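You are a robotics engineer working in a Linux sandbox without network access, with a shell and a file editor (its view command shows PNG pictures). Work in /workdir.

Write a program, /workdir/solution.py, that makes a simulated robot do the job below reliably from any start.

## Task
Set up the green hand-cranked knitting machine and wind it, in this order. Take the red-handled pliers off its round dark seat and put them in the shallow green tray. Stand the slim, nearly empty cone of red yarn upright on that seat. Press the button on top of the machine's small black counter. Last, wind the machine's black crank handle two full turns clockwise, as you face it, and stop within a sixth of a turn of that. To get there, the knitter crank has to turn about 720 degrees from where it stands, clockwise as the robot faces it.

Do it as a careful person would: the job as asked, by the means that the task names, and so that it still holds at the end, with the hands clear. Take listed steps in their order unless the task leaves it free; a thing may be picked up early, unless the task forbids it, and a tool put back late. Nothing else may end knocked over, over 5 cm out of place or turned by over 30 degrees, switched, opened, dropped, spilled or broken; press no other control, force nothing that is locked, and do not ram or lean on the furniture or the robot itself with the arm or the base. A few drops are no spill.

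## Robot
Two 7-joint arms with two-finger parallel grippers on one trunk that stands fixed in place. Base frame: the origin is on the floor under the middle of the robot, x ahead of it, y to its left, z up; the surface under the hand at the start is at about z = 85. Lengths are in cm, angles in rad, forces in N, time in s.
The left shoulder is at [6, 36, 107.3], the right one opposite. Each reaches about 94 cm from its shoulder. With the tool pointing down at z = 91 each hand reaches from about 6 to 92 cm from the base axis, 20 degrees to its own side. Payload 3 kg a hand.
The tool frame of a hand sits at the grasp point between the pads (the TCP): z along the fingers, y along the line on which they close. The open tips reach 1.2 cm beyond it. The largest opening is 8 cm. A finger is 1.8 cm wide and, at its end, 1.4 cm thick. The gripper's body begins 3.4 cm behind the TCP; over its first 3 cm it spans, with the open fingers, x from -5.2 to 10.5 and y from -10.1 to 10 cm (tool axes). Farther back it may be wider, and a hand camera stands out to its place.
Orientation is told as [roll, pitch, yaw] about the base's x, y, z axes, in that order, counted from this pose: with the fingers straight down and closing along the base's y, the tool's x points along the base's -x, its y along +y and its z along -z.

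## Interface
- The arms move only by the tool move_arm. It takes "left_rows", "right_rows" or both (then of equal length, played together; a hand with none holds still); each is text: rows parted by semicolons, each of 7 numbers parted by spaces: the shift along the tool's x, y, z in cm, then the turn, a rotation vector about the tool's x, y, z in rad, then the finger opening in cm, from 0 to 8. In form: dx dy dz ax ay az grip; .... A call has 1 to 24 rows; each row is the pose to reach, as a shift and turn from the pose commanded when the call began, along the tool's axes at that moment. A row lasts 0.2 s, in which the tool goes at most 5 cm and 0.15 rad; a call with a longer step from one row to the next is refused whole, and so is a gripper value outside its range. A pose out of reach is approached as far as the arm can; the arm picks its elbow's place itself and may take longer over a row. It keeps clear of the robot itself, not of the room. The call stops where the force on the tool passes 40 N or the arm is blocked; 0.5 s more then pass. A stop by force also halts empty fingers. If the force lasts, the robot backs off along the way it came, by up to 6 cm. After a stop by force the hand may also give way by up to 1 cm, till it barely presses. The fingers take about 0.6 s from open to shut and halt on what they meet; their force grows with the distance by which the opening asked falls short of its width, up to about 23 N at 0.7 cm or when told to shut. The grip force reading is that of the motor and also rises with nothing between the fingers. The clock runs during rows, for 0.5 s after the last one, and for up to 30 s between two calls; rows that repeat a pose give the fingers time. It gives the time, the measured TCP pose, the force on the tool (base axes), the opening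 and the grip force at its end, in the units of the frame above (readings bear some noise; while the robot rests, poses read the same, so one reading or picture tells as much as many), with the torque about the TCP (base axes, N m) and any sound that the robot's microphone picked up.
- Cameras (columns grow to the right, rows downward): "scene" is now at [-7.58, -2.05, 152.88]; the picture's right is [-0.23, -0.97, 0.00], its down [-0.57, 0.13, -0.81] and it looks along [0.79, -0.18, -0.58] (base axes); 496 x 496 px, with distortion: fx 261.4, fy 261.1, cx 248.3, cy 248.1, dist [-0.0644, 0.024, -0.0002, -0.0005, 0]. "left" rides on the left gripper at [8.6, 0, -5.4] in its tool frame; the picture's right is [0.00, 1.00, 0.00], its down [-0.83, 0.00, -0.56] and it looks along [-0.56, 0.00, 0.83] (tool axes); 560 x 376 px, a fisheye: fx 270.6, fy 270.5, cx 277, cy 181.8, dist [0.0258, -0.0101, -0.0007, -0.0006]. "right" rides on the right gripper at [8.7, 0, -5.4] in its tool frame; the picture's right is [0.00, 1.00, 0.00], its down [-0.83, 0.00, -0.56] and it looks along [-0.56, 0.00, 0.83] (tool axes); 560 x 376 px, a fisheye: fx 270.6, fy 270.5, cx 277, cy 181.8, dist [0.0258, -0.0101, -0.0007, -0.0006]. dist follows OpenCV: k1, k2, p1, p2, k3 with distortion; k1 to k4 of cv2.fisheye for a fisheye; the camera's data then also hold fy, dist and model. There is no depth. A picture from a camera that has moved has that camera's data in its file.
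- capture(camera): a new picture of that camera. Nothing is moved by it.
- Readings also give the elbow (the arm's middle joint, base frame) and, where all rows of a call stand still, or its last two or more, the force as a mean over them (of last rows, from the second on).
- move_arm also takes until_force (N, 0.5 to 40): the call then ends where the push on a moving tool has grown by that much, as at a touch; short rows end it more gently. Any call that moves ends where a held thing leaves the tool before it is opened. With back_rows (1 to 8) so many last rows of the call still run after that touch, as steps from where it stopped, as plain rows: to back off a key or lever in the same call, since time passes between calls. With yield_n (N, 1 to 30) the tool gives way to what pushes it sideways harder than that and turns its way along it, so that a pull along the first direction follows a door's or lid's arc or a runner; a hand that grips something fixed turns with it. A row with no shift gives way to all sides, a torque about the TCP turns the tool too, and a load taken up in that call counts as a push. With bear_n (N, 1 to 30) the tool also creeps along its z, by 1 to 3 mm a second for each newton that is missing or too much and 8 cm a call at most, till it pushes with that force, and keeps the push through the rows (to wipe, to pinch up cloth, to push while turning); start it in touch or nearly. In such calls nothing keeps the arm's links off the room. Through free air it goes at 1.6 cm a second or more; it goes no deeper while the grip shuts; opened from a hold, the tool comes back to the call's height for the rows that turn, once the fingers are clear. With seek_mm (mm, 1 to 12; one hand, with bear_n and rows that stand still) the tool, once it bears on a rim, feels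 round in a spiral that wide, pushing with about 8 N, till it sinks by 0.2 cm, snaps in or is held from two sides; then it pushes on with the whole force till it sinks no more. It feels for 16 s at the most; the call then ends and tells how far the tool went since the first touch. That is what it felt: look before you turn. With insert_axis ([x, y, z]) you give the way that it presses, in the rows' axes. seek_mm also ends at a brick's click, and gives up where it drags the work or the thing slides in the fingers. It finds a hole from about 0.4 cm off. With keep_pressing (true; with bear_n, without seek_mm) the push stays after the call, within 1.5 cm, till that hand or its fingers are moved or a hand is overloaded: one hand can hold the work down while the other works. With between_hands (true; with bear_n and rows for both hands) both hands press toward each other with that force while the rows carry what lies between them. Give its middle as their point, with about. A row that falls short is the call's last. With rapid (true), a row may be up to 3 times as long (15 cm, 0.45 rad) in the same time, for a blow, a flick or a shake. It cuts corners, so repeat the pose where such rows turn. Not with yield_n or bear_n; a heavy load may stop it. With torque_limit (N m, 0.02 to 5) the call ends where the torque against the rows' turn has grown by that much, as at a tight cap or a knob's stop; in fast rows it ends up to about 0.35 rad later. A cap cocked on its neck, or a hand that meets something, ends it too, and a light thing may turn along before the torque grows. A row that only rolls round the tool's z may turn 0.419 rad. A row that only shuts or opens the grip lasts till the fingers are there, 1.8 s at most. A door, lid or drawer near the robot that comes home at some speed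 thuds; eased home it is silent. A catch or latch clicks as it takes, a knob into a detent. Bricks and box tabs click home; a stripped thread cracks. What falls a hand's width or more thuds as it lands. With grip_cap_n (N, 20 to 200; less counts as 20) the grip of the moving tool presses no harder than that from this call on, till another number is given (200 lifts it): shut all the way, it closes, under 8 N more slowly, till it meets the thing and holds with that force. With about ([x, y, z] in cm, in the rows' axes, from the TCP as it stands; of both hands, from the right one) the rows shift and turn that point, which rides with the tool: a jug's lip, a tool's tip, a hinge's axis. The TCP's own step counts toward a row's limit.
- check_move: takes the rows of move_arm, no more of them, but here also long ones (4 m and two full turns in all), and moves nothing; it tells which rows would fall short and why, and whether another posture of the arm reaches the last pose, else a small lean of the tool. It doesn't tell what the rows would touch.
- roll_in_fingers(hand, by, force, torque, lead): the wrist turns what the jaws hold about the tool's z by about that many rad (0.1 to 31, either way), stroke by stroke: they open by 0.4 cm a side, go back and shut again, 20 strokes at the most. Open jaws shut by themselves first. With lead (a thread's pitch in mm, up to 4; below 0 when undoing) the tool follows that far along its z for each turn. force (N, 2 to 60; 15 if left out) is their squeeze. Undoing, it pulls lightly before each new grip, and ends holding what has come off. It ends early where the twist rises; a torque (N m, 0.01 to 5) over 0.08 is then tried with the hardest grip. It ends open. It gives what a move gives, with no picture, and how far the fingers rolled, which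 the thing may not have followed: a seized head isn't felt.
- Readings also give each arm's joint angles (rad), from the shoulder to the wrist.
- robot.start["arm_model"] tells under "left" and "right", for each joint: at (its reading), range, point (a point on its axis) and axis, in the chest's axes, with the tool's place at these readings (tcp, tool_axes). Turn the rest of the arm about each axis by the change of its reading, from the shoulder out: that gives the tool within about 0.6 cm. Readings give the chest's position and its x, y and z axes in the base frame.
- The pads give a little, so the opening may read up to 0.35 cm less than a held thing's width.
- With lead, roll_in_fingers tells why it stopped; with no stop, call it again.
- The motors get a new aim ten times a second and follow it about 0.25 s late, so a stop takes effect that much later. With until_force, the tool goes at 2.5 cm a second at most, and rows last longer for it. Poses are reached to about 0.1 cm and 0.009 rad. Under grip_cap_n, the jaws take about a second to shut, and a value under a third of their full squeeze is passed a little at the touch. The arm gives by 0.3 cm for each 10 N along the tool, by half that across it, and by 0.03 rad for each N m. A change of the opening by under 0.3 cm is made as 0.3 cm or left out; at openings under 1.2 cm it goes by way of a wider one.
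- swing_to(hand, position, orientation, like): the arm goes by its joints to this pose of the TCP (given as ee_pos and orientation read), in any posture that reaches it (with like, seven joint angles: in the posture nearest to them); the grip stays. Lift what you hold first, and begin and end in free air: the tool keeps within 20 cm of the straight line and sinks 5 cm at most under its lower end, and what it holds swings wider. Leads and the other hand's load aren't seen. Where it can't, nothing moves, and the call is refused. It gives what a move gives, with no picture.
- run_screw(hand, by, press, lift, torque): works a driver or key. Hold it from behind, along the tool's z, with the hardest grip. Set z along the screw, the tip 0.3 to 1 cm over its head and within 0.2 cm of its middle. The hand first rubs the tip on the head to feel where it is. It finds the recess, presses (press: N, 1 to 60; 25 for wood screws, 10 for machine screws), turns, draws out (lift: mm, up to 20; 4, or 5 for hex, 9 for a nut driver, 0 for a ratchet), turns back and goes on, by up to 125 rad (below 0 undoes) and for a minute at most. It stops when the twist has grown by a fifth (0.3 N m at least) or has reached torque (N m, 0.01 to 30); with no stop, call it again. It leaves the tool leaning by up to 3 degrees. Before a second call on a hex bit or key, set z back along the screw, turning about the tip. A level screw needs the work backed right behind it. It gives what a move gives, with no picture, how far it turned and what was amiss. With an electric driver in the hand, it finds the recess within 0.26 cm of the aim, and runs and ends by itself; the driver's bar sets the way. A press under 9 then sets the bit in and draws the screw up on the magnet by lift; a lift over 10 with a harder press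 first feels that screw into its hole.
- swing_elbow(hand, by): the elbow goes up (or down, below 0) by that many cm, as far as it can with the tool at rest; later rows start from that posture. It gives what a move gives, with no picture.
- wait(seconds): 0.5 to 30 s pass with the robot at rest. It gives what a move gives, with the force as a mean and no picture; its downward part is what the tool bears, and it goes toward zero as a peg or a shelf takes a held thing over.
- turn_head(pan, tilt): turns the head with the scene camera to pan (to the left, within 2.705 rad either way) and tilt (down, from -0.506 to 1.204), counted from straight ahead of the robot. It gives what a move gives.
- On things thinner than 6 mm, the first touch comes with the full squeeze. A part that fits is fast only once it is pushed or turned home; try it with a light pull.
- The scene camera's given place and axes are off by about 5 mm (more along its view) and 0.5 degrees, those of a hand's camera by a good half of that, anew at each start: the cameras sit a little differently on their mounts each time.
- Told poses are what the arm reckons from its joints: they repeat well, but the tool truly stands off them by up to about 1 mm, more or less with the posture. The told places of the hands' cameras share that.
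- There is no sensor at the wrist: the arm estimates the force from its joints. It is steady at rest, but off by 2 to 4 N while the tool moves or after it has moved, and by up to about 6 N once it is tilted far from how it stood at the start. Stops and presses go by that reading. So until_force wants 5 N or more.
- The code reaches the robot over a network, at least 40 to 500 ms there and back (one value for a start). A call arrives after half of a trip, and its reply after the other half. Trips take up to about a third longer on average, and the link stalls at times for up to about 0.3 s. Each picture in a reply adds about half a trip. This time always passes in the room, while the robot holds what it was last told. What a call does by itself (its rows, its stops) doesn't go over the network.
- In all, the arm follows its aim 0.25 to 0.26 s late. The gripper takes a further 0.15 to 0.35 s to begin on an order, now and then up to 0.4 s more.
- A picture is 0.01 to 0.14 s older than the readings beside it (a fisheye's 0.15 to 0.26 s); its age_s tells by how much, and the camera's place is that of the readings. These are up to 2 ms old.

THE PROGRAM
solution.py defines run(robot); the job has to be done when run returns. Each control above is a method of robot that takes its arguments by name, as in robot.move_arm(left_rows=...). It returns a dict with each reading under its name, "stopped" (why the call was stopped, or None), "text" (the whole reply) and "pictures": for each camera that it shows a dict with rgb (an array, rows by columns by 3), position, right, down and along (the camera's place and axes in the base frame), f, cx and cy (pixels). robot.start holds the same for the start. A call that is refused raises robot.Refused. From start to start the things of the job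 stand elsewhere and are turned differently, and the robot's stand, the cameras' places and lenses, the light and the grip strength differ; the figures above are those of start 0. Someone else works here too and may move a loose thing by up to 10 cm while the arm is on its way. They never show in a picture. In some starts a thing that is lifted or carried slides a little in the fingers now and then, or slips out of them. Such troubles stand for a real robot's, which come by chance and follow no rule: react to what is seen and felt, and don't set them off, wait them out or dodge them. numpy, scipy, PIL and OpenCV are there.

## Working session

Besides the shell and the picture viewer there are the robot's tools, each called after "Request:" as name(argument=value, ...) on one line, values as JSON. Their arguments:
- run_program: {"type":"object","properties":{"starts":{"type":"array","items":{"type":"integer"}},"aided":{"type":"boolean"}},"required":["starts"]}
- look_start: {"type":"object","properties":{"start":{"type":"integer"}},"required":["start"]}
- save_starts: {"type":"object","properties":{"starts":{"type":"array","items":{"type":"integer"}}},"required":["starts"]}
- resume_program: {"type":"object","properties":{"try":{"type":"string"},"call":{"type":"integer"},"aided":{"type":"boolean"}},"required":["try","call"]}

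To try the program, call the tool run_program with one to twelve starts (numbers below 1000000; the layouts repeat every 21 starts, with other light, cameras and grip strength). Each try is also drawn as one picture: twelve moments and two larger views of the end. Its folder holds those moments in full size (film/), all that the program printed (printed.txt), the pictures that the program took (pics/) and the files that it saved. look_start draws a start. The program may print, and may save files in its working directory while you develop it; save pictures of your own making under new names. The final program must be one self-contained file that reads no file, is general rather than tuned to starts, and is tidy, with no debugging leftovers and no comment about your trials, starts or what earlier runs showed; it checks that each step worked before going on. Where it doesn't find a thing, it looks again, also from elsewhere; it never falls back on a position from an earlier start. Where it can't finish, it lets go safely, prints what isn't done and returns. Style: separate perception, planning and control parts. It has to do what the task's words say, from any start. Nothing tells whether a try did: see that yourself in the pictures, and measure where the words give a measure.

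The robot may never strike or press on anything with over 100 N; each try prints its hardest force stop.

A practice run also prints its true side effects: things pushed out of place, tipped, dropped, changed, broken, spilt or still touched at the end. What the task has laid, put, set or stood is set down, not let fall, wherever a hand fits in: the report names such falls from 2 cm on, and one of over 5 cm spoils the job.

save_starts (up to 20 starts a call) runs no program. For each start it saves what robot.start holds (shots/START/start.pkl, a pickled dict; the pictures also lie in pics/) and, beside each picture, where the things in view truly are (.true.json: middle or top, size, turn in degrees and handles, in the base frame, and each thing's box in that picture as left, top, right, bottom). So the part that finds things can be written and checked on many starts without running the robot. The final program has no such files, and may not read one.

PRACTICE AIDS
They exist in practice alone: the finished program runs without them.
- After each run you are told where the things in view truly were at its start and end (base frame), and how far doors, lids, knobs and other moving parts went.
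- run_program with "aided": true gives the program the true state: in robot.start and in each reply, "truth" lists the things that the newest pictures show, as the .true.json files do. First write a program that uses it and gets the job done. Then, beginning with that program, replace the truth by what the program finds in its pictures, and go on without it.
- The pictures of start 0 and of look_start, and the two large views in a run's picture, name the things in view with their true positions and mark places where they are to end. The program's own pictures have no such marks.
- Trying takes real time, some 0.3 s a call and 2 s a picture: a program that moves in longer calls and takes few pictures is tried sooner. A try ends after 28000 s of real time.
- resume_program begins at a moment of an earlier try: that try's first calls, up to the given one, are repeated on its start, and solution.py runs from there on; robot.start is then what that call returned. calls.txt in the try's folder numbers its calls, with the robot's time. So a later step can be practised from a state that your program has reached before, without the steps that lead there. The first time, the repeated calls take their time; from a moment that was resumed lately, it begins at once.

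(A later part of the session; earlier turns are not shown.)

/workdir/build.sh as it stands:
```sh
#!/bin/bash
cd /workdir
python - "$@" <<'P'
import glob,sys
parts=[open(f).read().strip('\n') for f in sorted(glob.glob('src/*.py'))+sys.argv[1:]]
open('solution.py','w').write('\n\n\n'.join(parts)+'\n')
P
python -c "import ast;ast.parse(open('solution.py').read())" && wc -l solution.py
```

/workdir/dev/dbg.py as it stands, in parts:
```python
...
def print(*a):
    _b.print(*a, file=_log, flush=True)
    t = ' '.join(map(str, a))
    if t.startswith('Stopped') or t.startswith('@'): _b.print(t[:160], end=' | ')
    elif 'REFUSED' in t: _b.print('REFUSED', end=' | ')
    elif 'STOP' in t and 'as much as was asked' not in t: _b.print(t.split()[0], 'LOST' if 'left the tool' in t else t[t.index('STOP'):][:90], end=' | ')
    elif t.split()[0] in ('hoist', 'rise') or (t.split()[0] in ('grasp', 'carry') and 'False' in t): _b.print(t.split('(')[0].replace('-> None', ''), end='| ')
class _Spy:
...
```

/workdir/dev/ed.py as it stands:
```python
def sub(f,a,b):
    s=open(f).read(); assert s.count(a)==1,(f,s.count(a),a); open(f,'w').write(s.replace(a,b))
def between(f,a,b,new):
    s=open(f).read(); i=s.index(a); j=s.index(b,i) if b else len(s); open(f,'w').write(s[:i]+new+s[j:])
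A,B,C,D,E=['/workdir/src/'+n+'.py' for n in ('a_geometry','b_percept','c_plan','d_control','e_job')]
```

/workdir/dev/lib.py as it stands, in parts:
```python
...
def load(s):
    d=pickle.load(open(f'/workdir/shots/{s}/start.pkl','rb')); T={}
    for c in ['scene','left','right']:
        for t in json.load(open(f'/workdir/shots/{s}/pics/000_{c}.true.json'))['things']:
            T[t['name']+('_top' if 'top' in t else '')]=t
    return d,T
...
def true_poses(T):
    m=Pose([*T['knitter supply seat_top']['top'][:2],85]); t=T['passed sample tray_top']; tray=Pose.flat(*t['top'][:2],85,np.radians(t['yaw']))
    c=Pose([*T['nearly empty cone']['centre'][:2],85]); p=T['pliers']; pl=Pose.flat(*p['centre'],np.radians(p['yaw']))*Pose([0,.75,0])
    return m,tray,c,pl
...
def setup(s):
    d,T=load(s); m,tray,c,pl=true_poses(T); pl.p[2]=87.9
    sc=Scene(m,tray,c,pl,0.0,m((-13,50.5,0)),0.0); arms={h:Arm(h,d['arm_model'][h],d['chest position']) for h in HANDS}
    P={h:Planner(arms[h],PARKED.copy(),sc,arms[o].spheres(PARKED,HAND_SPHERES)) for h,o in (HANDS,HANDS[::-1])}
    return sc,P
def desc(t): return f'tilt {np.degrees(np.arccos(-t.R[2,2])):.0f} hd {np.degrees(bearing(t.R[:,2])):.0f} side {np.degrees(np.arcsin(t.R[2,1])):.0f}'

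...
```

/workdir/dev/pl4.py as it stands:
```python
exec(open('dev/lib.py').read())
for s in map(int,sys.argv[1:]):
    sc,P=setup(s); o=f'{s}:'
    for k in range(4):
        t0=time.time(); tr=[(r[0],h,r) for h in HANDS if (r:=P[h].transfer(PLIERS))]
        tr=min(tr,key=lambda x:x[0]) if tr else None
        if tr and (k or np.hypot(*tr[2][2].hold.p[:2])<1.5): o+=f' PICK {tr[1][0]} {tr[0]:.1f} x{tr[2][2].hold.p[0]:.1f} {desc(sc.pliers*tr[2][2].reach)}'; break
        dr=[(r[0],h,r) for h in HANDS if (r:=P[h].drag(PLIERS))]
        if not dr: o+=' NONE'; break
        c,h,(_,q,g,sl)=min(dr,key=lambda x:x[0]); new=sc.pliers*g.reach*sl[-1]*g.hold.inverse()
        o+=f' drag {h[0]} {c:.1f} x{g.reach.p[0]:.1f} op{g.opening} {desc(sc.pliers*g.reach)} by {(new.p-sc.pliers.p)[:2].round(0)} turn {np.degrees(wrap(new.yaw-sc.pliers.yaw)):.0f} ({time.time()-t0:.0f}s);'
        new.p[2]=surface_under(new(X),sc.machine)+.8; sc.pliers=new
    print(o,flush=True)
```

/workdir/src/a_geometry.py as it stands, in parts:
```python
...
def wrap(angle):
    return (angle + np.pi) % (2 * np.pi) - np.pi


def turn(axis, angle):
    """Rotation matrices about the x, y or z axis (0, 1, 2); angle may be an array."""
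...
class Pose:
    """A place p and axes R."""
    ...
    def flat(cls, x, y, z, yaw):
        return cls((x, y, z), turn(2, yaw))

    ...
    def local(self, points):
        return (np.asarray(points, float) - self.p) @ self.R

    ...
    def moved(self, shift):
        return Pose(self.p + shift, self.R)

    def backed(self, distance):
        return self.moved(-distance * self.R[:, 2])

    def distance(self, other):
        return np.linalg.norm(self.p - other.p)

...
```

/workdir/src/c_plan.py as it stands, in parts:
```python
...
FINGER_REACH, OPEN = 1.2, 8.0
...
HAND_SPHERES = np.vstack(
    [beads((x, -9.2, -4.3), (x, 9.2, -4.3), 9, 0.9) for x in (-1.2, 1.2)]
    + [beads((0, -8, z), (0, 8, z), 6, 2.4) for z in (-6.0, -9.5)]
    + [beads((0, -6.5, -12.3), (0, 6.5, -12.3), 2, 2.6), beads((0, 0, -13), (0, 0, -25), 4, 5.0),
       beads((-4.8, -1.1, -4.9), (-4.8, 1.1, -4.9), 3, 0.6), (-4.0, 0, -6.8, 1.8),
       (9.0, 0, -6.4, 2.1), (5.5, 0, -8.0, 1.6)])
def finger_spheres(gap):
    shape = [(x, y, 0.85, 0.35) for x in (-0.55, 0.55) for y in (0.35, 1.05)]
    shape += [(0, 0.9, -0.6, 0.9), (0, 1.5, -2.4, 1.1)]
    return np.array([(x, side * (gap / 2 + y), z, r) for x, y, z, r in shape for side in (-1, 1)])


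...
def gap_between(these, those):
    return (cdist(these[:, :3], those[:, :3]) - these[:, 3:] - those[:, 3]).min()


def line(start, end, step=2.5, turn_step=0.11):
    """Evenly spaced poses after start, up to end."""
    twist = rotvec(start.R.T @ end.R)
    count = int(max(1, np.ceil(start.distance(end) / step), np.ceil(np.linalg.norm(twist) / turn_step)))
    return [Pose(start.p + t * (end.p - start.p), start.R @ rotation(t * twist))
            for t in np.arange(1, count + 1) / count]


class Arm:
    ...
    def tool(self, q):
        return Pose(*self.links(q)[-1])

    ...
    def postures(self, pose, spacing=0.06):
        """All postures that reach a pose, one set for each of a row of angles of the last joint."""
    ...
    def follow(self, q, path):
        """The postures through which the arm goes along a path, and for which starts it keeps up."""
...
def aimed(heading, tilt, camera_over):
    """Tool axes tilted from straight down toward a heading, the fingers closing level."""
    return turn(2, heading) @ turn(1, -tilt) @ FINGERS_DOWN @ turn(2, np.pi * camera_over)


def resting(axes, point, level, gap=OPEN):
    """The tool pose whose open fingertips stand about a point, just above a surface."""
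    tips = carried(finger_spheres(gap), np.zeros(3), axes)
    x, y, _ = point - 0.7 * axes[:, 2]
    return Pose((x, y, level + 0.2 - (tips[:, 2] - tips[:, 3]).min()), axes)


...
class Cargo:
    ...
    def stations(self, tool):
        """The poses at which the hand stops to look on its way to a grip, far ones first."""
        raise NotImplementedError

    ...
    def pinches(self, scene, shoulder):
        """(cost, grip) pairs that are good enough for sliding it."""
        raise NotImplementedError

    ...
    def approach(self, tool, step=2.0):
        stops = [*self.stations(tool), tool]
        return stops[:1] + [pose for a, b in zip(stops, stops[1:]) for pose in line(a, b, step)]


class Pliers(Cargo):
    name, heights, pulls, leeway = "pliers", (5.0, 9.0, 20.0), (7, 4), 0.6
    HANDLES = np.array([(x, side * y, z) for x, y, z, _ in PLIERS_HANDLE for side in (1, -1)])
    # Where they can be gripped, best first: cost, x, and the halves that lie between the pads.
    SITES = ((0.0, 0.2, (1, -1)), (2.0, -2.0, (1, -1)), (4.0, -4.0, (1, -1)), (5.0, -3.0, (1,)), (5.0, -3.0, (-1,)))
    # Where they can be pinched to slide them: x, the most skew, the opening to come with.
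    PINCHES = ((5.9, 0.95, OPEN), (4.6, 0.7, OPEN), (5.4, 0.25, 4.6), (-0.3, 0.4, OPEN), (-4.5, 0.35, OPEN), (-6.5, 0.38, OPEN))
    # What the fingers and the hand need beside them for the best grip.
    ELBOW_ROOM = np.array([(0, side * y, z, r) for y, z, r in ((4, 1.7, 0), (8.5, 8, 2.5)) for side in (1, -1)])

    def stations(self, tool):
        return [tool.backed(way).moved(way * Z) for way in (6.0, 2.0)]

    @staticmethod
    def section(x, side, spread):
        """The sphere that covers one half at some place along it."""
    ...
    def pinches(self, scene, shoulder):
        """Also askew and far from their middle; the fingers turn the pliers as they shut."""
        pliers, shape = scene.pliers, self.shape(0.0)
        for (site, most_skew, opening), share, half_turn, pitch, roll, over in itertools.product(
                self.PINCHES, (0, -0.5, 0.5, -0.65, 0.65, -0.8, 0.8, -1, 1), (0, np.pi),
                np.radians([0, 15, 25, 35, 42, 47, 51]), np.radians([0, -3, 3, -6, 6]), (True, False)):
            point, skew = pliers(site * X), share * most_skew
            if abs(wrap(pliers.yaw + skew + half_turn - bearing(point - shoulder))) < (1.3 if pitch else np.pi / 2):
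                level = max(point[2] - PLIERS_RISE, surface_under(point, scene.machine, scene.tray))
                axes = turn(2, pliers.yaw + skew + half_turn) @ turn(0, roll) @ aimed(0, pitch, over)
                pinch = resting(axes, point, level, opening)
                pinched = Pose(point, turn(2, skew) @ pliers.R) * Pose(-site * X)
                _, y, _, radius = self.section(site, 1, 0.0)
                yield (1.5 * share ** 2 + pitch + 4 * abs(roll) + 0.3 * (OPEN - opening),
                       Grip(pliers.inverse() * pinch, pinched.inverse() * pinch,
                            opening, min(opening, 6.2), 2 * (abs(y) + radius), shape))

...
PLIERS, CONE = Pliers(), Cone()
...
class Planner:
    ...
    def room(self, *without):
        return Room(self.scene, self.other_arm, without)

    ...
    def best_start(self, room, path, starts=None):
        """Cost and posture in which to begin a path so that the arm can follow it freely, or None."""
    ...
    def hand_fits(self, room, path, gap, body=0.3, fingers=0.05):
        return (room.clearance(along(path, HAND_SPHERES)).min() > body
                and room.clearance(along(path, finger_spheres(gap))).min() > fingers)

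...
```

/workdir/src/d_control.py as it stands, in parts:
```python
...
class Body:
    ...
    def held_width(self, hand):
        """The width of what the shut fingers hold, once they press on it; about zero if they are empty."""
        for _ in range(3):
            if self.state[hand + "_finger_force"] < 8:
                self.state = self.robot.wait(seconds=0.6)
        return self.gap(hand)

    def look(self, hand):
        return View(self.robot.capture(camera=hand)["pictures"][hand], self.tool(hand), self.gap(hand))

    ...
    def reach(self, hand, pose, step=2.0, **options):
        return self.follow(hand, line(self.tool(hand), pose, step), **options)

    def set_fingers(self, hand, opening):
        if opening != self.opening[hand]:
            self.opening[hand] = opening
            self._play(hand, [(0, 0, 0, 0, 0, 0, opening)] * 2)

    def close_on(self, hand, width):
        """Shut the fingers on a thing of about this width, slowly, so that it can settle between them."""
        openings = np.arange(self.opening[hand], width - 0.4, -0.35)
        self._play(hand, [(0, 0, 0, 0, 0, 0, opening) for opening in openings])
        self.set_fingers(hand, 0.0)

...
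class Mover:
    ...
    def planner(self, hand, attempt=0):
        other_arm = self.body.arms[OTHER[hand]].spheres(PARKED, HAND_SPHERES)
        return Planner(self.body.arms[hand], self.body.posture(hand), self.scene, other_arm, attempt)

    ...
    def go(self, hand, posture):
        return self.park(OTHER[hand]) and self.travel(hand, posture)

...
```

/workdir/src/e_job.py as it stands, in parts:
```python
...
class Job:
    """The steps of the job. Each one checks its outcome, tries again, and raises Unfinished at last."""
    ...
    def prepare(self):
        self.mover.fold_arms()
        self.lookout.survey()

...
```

```bash
cd /workdir && cat > dev/pinch.py <<'P'


def run(robot):
    job = Job(_Spy(robot)); body, scene = job.body, job.scene
    job.prepare(); hand = 'left'
    def truth():
        body.look(hand); c, yaw, tilt = _TRUE['pliers']; return Pose.flat(*c, np.radians(yaw)) * Pose([0, .75, 0])
    pl = Pose.flat(*_TRUE['pliers'][0], np.radians(_TRUE['pliers'][1])) * Pose([0, .75, 0]); home = pl
    for site in (5.9, 5.5, 5.1, 4.7, 5.3, 4.3, 6.2):
        scene.pliers = pl; P = job.mover.planner(hand); point = pl(site * X); found = []
        for skew, half, over in itertools.product((.76, -.76), (0, np.pi), (True, False)):
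            axes = turn(2, pl.yaw + skew + half) @ aimed(0, np.radians(47), over)
            pinch = resting(axes, point, 87.1, OPEN)
            if np.cos(half) < 0 and P.hand_fits(P.room('pliers'), PLIERS.approach(pinch), OPEN) and (st := P.best_start(P.room('pliers'), PLIERS.approach(pinch))):
                found.append((st[0] + 2 * over + 3 * abs(wrap(pl.yaw + skew - home.yaw)), st[1], pinch, skew))
        if not found: print('@none'); break
        _, q, pinch, skew = min(found, key=lambda f: f[0])
        job.mover.go(hand, q); body.reach(hand, PLIERS.stations(pinch)[1]); near = pinch.backed(1.0)
        body.follow(hand, line(body.tool(hand), near, 0.5) + line(near, pinch, 0.2), until_force=7)
        short = body.tool(hand).distance(pinch)
        body.close_on(hand, 2.4); w = body.held_width(hand); new = truth()
        print(f'@s{site} short{short:.1f} w{w:.1f} now{new.local(point)[:2].round(1)} d{np.degrees(wrap(new.yaw - pl.yaw - skew)):.0f}')
        if w > .6: body.reach(hand, body.tool(hand).moved((scene.machine.p - new(X)) * (1, 1, 0)), 1.0); body.set_fingers(hand, 6.2)
        body.follow(hand, PLIERS.approach(body.tool(hand))[-2::-1]); body.set_fingers(hand, OPEN); pl = truth()
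P
./build.sh dev/dbg.py dev/pinch.py; python - <<'P'
exec(open('/workdir/dev/lib.py').read())
for s in range(21):
    d,T=load(s); m,t,c,p=true_poses(T); print(s,m.p[:2],round(np.degrees(p.yaw)),end=' | ')
P
```

```text
2090 solution.py
0 [86.  0.] 19 | 1 [91. 10.] -138 | 2 [86. 25.] 117 | 3 [96. 25.] 90 | 4 [ 76. -15.] 76 | 5 [81. -5.] -127 | 6 [81.  0.] 105 | 7 [ 81. -20.] -93 | 8 [ 81. -20.] -79 | 9 [76.  5.] -109 | 10 [81.  5.] 90 | 11 [86. 25.] 90 | 12 [81.  0.] 165 | 13 [81. 10.] -88 | 14 [81.  0.] 63 | 15 [81.  5.] 90 | 16 [86. -5.] 90 | 17 [76.  5.] 166 | 18 [86.  0.] -97 | 19 [ 76. -15.] -171 | 20 [86.  0.] -99 | 
```

Request:
run_program(starts=[12], aided=true)

```text
start 12: the program ran to its end; ended at 193 s after 104 calls; force stops 0; side effects: none; picture: runs/018_start12/film.png
truly, at the start (base frame, cm): pliers middle [80.7, -0.1, 87.9], turned 165.0 degrees; passed sample tray top [41.0, 35.4, 85.4], turned 41.0 degrees; nearly empty cone middle [57.3, -8.8, 93.7], turned 146.0 degrees; knitter supply seat top [81.0, 0.0, 87.1], turned -90.0 degrees; knitter zero button middle [69.0, -13.5, 91.6], slid to -0.0 (shut 0.0, open 0.4); knitter crank middle [62.8, -27.0, 99.0], turned to 0.0 degrees (shut 0.0, open 360.0); knitter cam ring middle [82.0, -27.1, 110.3], turned to 0.0 degrees (shut 0.0, open 360.0); hand winder platter middle [68.0, 50.5, 98.7], turned to 0.0 degrees (shut 0.0, open 360.0); passed sample tray middle [41.0, 35.4, 86.7], turned 41.0 degrees; hand winder crank middle [56.7, 50.5, 90.2], turned to 0.0 degrees (shut 0.0, open 360.0); wax ring middle [39.0, -1.3, 85.8], turned 90.0 degrees
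truly, at the end (base frame, cm): pliers middle [82.0, -0.4, 87.9], turned 142.0 degrees; passed sample tray top [41.0, 35.4, 85.4], turned 41.0 degrees; nearly empty cone middle [57.3, -8.8, 93.7], turned 146.0 degrees; knitter supply seat top [81.0, 0.0, 87.1], turned -90.0 degrees; knitter zero button middle [69.0, -13.5, 91.6], slid to -0.0 (shut 0.0, open 0.4); knitter crank middle [62.8, -27.0, 99.0], turned to 0.0 degrees (shut 0.0, open 360.0); wax ring middle [39.0, -1.3, 85.8], turned 90.0 degrees; knitter cam ring middle [82.0, -27.1, 110.3], turned to 0.0 degrees (shut 0.0, open 360.0); guides drawer middle [49.2, -15.0, 70.7], slid to 0.0 (shut 0.0, open 36.0); hand winder platter middle [68.0, 50.5, 98.7], turned to 0.0 degrees (shut 0.0, open 360.0); passed sample tray middle [41.0, 35.4, 86.7], turned 41.0 degrees
truly, parts that move: knitter zero button slides from 0 (shut) to 4 (open) mm: -0 at the start, -0 to -0 on the way, -0 at the end; knitter crank turns from 0 (shut) to 360 (open) degrees: 0 at the start, 0 to 0 on the way, 0 at the end; knitter cam ring turns from 0 (shut) to 360 (open) degrees: 0 at the start, 0 to 0 on the way, 0 at the end; hand winder platter turns from 0 (shut) to 360 (open) degrees: 0 at the start, 0 to 0 on the way, 0 at the end; hand winder crank turns from 0 (shut) to 360 (open) degrees: 0 at the start, 0 to 0 on the way, 0 at the end; guides drawer slides from 0 (shut) to 360 (open) mm: 0 at the start, 0 to 0 on the way, 0 at the end
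@s5.9 short0.1 w2.4 now[ 7.  -0.1] d5 | #33 LOST | @s5.5 short0.1 w2.5 now[6.6 0.1] d-2 | @s5.1 short0.0 w2.6 now[5.9 0. ] d12 | @s4.7 short0.1 w2.7 now[ 4.7 -0. ] d-13 | @s5.3 short0.1 w2.8 now[5.9 0. ] d18 | #85 LOST | @s4.3 short0.1 w2.4 now[4.8 0.1] d3 | @s6.2 short0.1 w2.5 now[7.5 0. ] d9 |
```

```bash
cd /workdir && python - <<'P'
exec(open('dev/ed.py').read())
sub(C,'''    # Where they can be pinched to slide them: x, the most skew, the opening to come with.
    PINCHES = ((5.9, 0.95, OPEN), (4.6, 0.7, OPEN), (5.4, 0.25, 4.6), (-0.3, 0.4, OPEN), (-4.5, 0.35, OPEN), (-6.5, 0.38, OPEN))
''','''    # Where they can be pinched to slide them: cost, x, the most skew, the opening to come with.
    PINCHES = ((0.0, 4.8, 0.95, OPEN), (0.8, 5.8, 0.95, OPEN), (1.0, 5.4, 0.25, 4.6),
               (0.0, -0.3, 0.4, OPEN), (0.0, -4.5, 0.35, OPEN), (0.2, -6.5, 0.38, OPEN))
''')
sub(C,"for (site, most_skew, opening), share,","for (site_cost, site, most_skew, opening), share,")
sub(C,"yield (1.5 * share ** 2 + pitch + 4 * abs(roll) + 0.3 * (OPEN - opening),","yield (site_cost + 1.5 * share ** 2 + pitch + 4 * abs(roll),")
P
python dev/pl4.py 3 1 2 11 0; python - <<'P'
exec(open('/workdir/dev/lib.py').read())
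sc,P=setup(3); p=P['left']; room=p.room()
for c,g in PLIERS.pinches(sc,p.arm.shoulder):
    t=sc.pliers*g.reach
    if 4.9<g.reach.p[0]<5.6 and g.opening==8 and len(p.arm.postures(t)) and c<2.1: print(round(c,2),desc(t),round(gap_between(g.load,HAND_SPHERES),2),p.hand_fits(room,[t],8),round(gap_between(replace(g,hold=g.reach).load,finger_spheres(8)),2), bool(p.best_start(p.room('pliers'),PLIERS.approach(t,1.))))
P
```

```text
3: drag l 5.8 x5.2 op8.0 tilt 47 hd -44 side -3 by [-2. -0.] turn 64 (5s); PICK l 6.0 x0.5 tilt 30 hd -26 side -0
1: drag l 3.4 x5.2 op8.0 tilt 35 hd 15 side 0 by [-4.  3.] turn -27 (4s); PICK l 5.4 x0.5 tilt 30 hd 15 side 0
2: PICK l 2.4 x0.3 tilt 6 hd -63 side -0
11: PICK l 4.9 x0.3 tilt 7 hd -56 side 4
0: PICK l 4.1 x-0.1 tilt 30 hd 19 side 0
1.99 tilt 47 hd -44 side -3 1.94 True 0.34 True
1.99 tilt 47 hd -44 side 3 1.94 False 0.34 True
1.85 tilt 51 hd -46 side 0 1.51 True 0.36 False
1.85 tilt 51 hd -46 side 0 1.51 False 0.36 False
2.06 tilt 51 hd -44 side -3 1.73 True 0.38 False
2.06 tilt 51 hd -44 side 3 1.73 False 0.38 False
```

```bash
cd /workdir && ./build.sh dev/dbg.py dev/drop_pliers.py
```

```text
2105 solution.py
```

Request:
run_program(starts=[5,9,11,14,45], aided=true)

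```text
start 5: the program crashed; ended at 432 s after 226 calls; force stops 0; side effects: pliers tipped; pliers was dropped, not set down; pliers was let fall 7 cm into its place; picture: runs/019_start5/film.png
truly, at the start (base frame, cm): pliers middle [81.7, -5.3, 87.9], turned -127.0 degrees; passed sample tray top [43.6, 32.7, 85.4], turned 122.0 degrees; nearly empty cone middle [60.4, -5.2, 93.7], turned 12.0 degrees; knitter supply seat top [81.0, -5.0, 87.1], turned -90.0 degrees; knitter zero button middle [69.0, -18.5, 91.6], slid to -0.0 (shut 0.0, open 0.4); knitter crank middle [62.8, -32.0, 99.0], turned to 0.0 degrees (shut 0.0, open 360.0); knitter cam ring middle [82.0, -32.1, 110.3], turned to 0.0 degrees (shut 0.0, open 360.0); passed sample tray middle [43.6, 32.7, 86.7], turned 122.0 degrees; wax ring middle [39.0, -5.1, 85.8], turned 90.0 degrees; hand winder platter middle [68.0, 45.5, 98.7], turned to 0.0 degrees (shut 0.0, open 360.0); hand winder crank middle [56.7, 45.5, 90.2], turned to 0.0 degrees (shut 0.0, open 360.0)
truly, at the end (base frame, cm): pliers middle [62.5, 26.6, 87.0], turned -39.0 degrees; passed sample tray top [43.8, 32.5, 85.4], turned 121.0 degrees; nearly empty cone middle [60.4, -5.2, 93.7], turned 12.0 degrees; knitter supply seat top [81.0, -5.0, 87.1], turned -90.0 degrees; knitter zero button middle [69.0, -18.5, 91.6], slid to -0.0 (shut 0.0, open 0.4); knitter crank middle [62.8, -32.0, 99.0], turned to 0.0 degrees (shut 0.0, open 360.0); passed sample tray middle [43.8, 32.5, 86.7], turned 121.0 degrees; hand winder platter middle [68.0, 45.5, 98.7], turned to 0.0 degrees (shut 0.0, open 360.0); hand winder crank middle [56.7, 45.5, 90.2], turned to 0.0 degrees (shut 0.0, open 360.0); wax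 ring middle [39.0, -5.1, 85.8], turned 90.0 degrees
truly, parts that move: knitter zero button slides from 0 (shut) to 4 (open) mm: -0 at the start, -0 to -0 on the way, -0 at the end; knitter crank turns from 0 (shut) to 360 (open) degrees: 0 at the start, 0 to 0 on the way, 0 at the end; knitter cam ring turns from 0 (shut) to 360 (open) degrees: 0 at the start, 0 to 0 on the way, 0 at the end; hand winder platter turns from 0 (shut) to 360 (open) degrees: 0 at the start, 0 to 0 on the way, 0 at the end; hand winder crank turns from 0 (shut) to 360 (open) degrees: 0 at the start, 0 to 0 on the way, 0 at the end; guides drawer slides from 0 (shut) to 360 (open) mm: 0 at the start, 0 to 0 on the way, 0 at the end
#30 LOST | carry right pliers  -> False | #44 LOST | carry right pliers  -> False | grasp left pliers  -> False | grasp left pliers  -> False | grasp left pliers  -> False | grasp left pliers  -> False | #129 LOST | carry left pliers  -> False | grasp left pliers  -> False | grasp left pliers  -> False | grasp left pliers  -> False | grasp left pliers  -> False | grasp left pliers  -> False | Traceback (most recent call last):
  File "<frozen runpy>", line 203, in _run_module_as_main
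  File "<frozen runpy>", line 88, in _run_code
  File "solution.py", line 2078, in run
    job.prepare(); job.bring(PLIERS)
                   ~~~~~~~~~^^^^^^^^
  File "solution.py", line 1752, in bring
    raise Unfinished(f"the {cargo.name} could not be put in place")
<run_path>.Unfinished: the pliers could not be put in place

start 9: the program ran to its end; ended at 425 s after 265 calls; force stops 0; side effects: pliers was let fall 5 cm into its place; picture: runs/019_start9/film.png
truly, at the start (base frame, cm): pliers middle [78.1, 5.1, 87.9], turned -109.0 degrees; passed sample tray top [35.9, 31.2, 85.4], turned 49.0 degrees; nearly empty cone middle [38.1, 4.9, 93.7], turned 20.0 degrees; knitter supply seat top [76.0, 5.0, 87.1], turned -90.0 degrees; knitter zero button middle [64.0, -8.5, 91.6], slid to -0.0 (shut 0.0, open 0.4); knitter crank middle [57.8, -22.0, 99.0], turned to 0.0 degrees (shut 0.0, open 360.0); knitter cam ring middle [77.0, -22.2, 110.3], turned to 0.0 degrees (shut 0.0, open 360.0); wax ring middle [46.3, -12.0, 85.8], turned 90.0 degrees; passed sample tray middle [35.9, 31.2, 86.7], turned 49.0 degrees; hand winder platter middle [63.0, 55.5, 98.7], turned to 0.0 degrees (shut 0.0, open 360.0); hand winder crank middle [51.7, 55.5, 90.2], turned to 0.0 degrees (shut 0.0, open 360.0)
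truly, at the end (base frame, cm): pliers middle [40.7, 32.6, 86.2], turned 93.0 degrees; passed sample tray top [40.5, 31.7, 85.4], turned 70.0 degrees; nearly empty cone middle [38.1, 4.9, 93.7], turned 20.0 degrees; knitter supply seat top [76.0, 5.0, 87.1], turned -90.0 degrees; knitter zero button middle [64.0, -8.5, 91.6], slid to -0.0 (shut 0.0, open 0.4); knitter crank middle [57.8, -22.0, 99.0], turned to 0.0 degrees (shut 0.0, open 360.0); hand winder platter middle [63.0, 55.5, 98.7], turned to 0.0 degrees (shut 0.0, open 360.0); hand winder crank middle [51.7, 55.5, 90.2], turned to 0.0 degrees (shut 0.0, open 360.0)
truly, parts that move: knitter zero button slides from 0 (shut) to 4 (open) mm: -0 at the start, -0 to -0 on the way, -0 at the end; knitter crank turns from 0 (shut) to 360 (open) degrees: 0 at the start, 0 to 0 on the way, 0 at the end; knitter cam ring turns from 0 (shut) to 360 (open) degrees: 0 at the start, 0 to 0 on the way, 0 at the end; hand winder platter turns from 0 (shut) to 360 (open) degrees: 0 at the start, 0 to 0 on the way, 0 at the end; hand winder crank turns from 0 (shut) to 360 (open) degrees: 0 at the start, 0 to 0 on the way, 0 at the end; guides drawer slides from 0 (shut) to 360 (open) mm: 0 at the start, 0 to 0 on the way, 0 at the end
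#56 LOST | @drop 0 n66 at [-1. -3.  2.] tilt 24 spr 0.06 | rise right 8.739999999999995  | @ok -3/3 -2/8 [ 2.2 -0.5  1.2] t1 | #134 LOST | @drop 1 n146 at [ 2. -0.  1.] tilt 1 spr 0.00 | @ok 0/8 [ 0.2 -0.   1.2] t1 | @drop 2 n194 at [ -5. -15.   2.] tilt 12 spr 0.00 | @ok 0/8 [1.1 0.5 1.2] t1 | @drop 3 n242 at [-7. -9.  4.] tilt 24 spr 0.11 | @ok 0/8 [0.8 0.4 1.2] t1 |

start 11: the program ran to its end; ended at 338 s after 210 calls; force stops 0; side effects: none; picture: runs/019_start11/film.png
truly, at the start (base frame, cm): pliers middle [86.8, 25.1, 87.9], turned 90.0 degrees; passed sample tray top [43.5, 45.3, 85.4], turned 1.0 degrees; nearly empty cone middle [60.4, 31.7, 93.7], turned 175.0 degrees; knitter supply seat top [86.0, 25.0, 87.1], turned -90.0 degrees; knitter zero button middle [74.0, 11.5, 91.6], slid to -0.0 (shut 0.0, open 0.4); knitter crank middle [67.8, -2.0, 99.0], turned to 0.0 degrees (shut 0.0, open 360.0); knitter cam ring middle [87.0, -2.2, 110.3], turned to 0.0 degrees (shut 0.0, open 360.0); passed sample tray middle [43.5, 45.3, 86.7], turned 1.0 degrees; wax ring middle [40.5, 8.0, 85.8], turned 90.0 degrees
truly, at the end (base frame, cm): pliers middle [43.5, 43.7, 86.2], turned -24.0 degrees; passed sample tray top [43.8, 44.7, 85.4], turned 4.0 degrees; nearly empty cone middle [60.4, 31.7, 93.7], turned 175.0 degrees; knitter supply seat top [86.0, 25.0, 87.1], turned -90.0 degrees; knitter zero button middle [74.0, 11.5, 91.6], slid to -0.0 (shut 0.0, open 0.4); knitter crank middle [67.8, -2.0, 99.0], turned to 0.0 degrees (shut 0.0, open 360.0); passed sample tray middle [43.8, 44.7, 86.7], turned 4.0 degrees
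truly, parts that move: knitter zero button slides from 0 (shut) to 4 (open) mm: -0 at the start, -0 to -0 on the way, -0 at the end; knitter crank turns from 0 (shut) to 360 (open) degrees: 0 at the start, 0 to 0 on the way, 0 at the end; knitter cam ring turns from 0 (shut) to 360 (open) degrees: 0 at the start, 0 to 0 on the way, 0 at the end; hand winder crank turns from 0 (shut) to 360 (open) degrees: 0 at the start, 0 to 0 on the way, 0 at the end; hand winder platter turns from 0 (shut) to 360 (open) degrees: 0 at the start, 0 to 0 on the way, 0 at the end; guides drawer slides from 0 (shut) to 360 (open) mm: 0 at the start, 0 to 0 on the way, 0 at the end
@drop 0 n60 at [19.  1.  1.] tilt 1 spr 0.00 | @ok 0/8 [ 0.6 -0.   1.2] t1 | #92 LOST | @drop 1 n103 at [9. 1. 4.] tilt 20 spr 0.03 | @ok -4/7 [-0.1 -0.1  1.2] t1 | @drop 2 n146 at [11.  1.  4.] tilt 2 spr 0.03 | @ok 0/8 [0.4 0.2 1.2] t1 | @drop 3 n187 at [12.  1.  4.] tilt 24 spr 0.05 | @ok -4/8 [-0.5 -1.   1.2] t1 |

start 14: the program ran to its end; ended at 552 s after 293 calls; force stops 0; side effects: none; picture: runs/019_start14/film.png
truly, at the start (base frame, cm): pliers middle [81.2, 1.2, 87.9], turned 63.0 degrees; passed sample tray top [43.6, 23.5, 85.4], turned -9.0 degrees; nearly empty cone middle [56.3, -8.6, 93.7], turned 10.0 degrees; knitter supply seat top [81.0, 0.0, 87.1], turned -90.0 degrees; knitter zero button middle [69.0, -13.5, 91.6], slid to -0.0 (shut 0.0, open 0.4); knitter crank middle [62.8, -27.0, 99.0], turned to 0.0 degrees (shut 0.0, open 360.0); wax ring middle [39.0, -22.4, 85.8], turned 90.0 degrees; knitter cam ring middle [82.0, -27.1, 110.3], turned to 0.0 degrees (shut 0.0, open 360.0); hand winder platter middle [68.0, 50.5, 98.7], turned to 0.0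 degrees (shut 0.0, open 360.0); passed sample tray middle [43.6, 23.5, 86.7], turned -9.0 degrees; hand winder crank middle [56.7, 50.5, 90.2], turned to 0.0 degrees (shut 0.0, open 360.0)
truly, at the end (base frame, cm): pliers middle [42.9, 25.9, 86.2], turned 21.0 degrees; passed sample tray top [41.9, 26.0, 85.4], turned -6.0 degrees; nearly empty cone middle [56.3, -8.6, 93.7], turned 10.0 degrees; knitter supply seat top [81.0, 0.0, 87.1], turned -90.0 degrees; knitter zero button middle [69.0, -13.5, 91.6], slid to -0.0 (shut 0.0, open 0.4); knitter crank middle [62.8, -27.0, 99.0], turned to 0.0 degrees (shut 0.0, open 360.0); hand winder crank middle [56.7, 50.5, 90.2], turned to 0.0 degrees (shut 0.0, open 360.0); hand winder platter middle [68.0, 50.5, 98.7], turned to 0.0 degrees (shut 0.0, open 360.0)
truly, parts that move: knitter zero button slides from 0 (shut) to 4 (open) mm: -0 at the start, -0 to -0 on the way, -0 at the end; knitter crank turns from 0 (shut) to 360 (open) degrees: 0 at the start, 0 to 0 on the way, 0 at the end; knitter cam ring turns from 0 (shut) to 360 (open) degrees: 0 at the start, 0 to 0 on the way, 0 at the end; hand winder platter turns from 0 (shut) to 360 (open) degrees: 0 at the start, 0 to 0 on the way, 0 at the end; hand winder crank turns from 0 (shut) to 360 (open) degrees: 0 at the start, 0 to 0 on the way, 0 at the end; guides drawer slides from 0 (shut) to 360 (open) mm: 0 at the start, 0 to 0 on the way, 0 at the end
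#57 LOST | @drop 0 n65 at [-13.  -5.   3.] tilt 18 spr 0.00 | @ok -2/8 [ 0.3 -1.3  1.2] t1 | @drop 1 n109 at [-10.  -2.   4.] tilt 2 spr 0.02 | @ok 0/8 [ 0.1 -1.5  1.2] t1 | @drop 2 n152 at [-2. 12.  1.] tilt 1 spr 0.01 | #162 LOST | carry left pliers  -> False | @ok -2/7 -3/3 [ 0.5 -1.3  1.2] t1 | @drop 3 n215 at [-11.   4.   4.] tilt 27 spr 0.04 | @ok -2/8 -2/8 0/8 0/8 [-0.8  0.1  1.2] t1 |

start 45: the program ran to its end; ended at 462 s after 283 calls; force stops 0; side effects: none; picture: runs/019_start45/film.png
truly, at the start (base frame, cm): pliers middle [96.8, 25.1, 87.9], turned 90.0 degrees; passed sample tray top [73.0, 48.8, 85.4], turned -179.0 degrees; nearly empty cone middle [63.8, 3.4, 93.7], turned 28.0 degrees; knitter supply seat top [96.0, 25.0, 87.1], turned -90.0 degrees; knitter zero button middle [84.0, 11.5, 91.6], slid to -0.0 (shut 0.0, open 0.4); knitter crank middle [77.8, -2.0, 99.0], turned to 0.0 degrees (shut 0.0, open 360.0); passed sample tray middle [73.0, 48.8, 86.7], turned -179.0 degrees; wax ring middle [54.0, 3.5, 85.8], turned 90.0 degrees
truly, at the end (base frame, cm): pliers middle [72.3, 49.8, 86.2], turned -148.0 degrees; passed sample tray top [73.0, 50.0, 85.4], turned -175.0 degrees; nearly empty cone middle [63.8, 3.4, 93.7], turned 28.0 degrees; knitter supply seat top [96.0, 25.0, 87.1], turned -90.0 degrees; knitter zero button middle [84.0, 11.5, 91.6], slid to -0.0 (shut 0.0, open 0.4); knitter crank middle [77.8, -2.0, 99.0], turned to 0.0 degrees (shut 0.0, open 360.0)
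truly, parts that move: knitter zero button slides from 0 (shut) to 4 (open) mm: -0 at the start, -0 to -0 on the way, -0 at the end; knitter crank turns from 0 (shut) to 360 (open) degrees: 0 at the start, 0 to 0 on the way, 0 at the end; guides drawer slides from 0 (shut) to 360 (open) mm: 0 at the start, 0 to 0 on the way, 0 at the end; knitter cam ring turns from 0 (shut) to 360 (open) degrees: 0 at the start, 0 to 0 on the way, 0 at the end; hand winder crank turns from 0 (shut) to 360 (open) degrees: 0 at the start, 0 to 0 on the way, 0 at the end; hand winder platter turns from 0 (shut) to 360 (open) degrees: 0 at the start, 0 to 0 on the way, 0 at the end
#38 LOST | carry left pliers  -> False | #52 LOST | carry left pliers  -> False | @drop 0 n96 at [  6. -13.   3.] tilt 172 spr 0.02 | #105 LOST | carry left pliers  -> False | @ok 0/8 0/8 [-0.3 -1.5  1.2] t179 | @drop 1 n154 at [ 5. -8.  5.] tilt 155 spr 0.01 | @ok 0/8 [ 0.1 -1.1  1.2] t179 | @drop 2 n194 at [ 8. -5.  4.] tilt 179 spr 0.02 | @ok 1/8 [ 1.  -1.   1.2] t179 | @drop 3 n240 at [ -4. -20.   1.] tilt 1 spr 0.00 | grasp left pliers  -> False | @ok 0/8 0/8 [-0.7 -0.3  1.2] t1 |
```

```bash
cd /workdir; ls; ls runs; wc -l src/*.py; cat build.sh
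```

```text
build.sh
dev
old
pics
runs
shots
solution.py
src
start0
003_start0
004_start11
005_start3
006_start17
007_start17
008_start1
008_start16
008_start18
008_start19
008_start20
008_start3
008_start4
008_start7
009_start16
009_start18
009_start19
009_start21
009_start23
009_start26
009_start27
009_start29
009_start3
009_start30
009_start31
009_start32
010_start11
010_start14
010_start17
010_start2
010_start5
010_start9
011_start22
011_start24
011_start35
011_start37
011_start39
011_start41
012_start42
012_start44
012_start46
012_start48
013_start48
013_start51
013_start53
013_start55
013_start57
014_start48
014_start51
014_start55
015_start48
015_start51
015_start55
016_start45
016_start48
016_start58
016_start61
017_start45
017_start59
017_start66
018_start12
019_start11
019_start14
019_start45
019_start5
019_start9
  212 src/a_geometry.py
  484 src/b_percept.py
  726 src/c_plan.py
  159 src/d_control.py
  411 src/e_job.py
 1992 total
#!/bin/bash
cd /workdir
python - "$@" <<'P'
import glob,sys
parts=[open(f).read().strip('\n') for f in sorted(glob.glob('src/*.py'))+sys.argv[1:]]
open('solution.py','w').write('\n\n\n'.join(parts)+'\n')
P
python -c "import ast;ast.parse(open('solution.py').read())" && wc -l solution.py
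```

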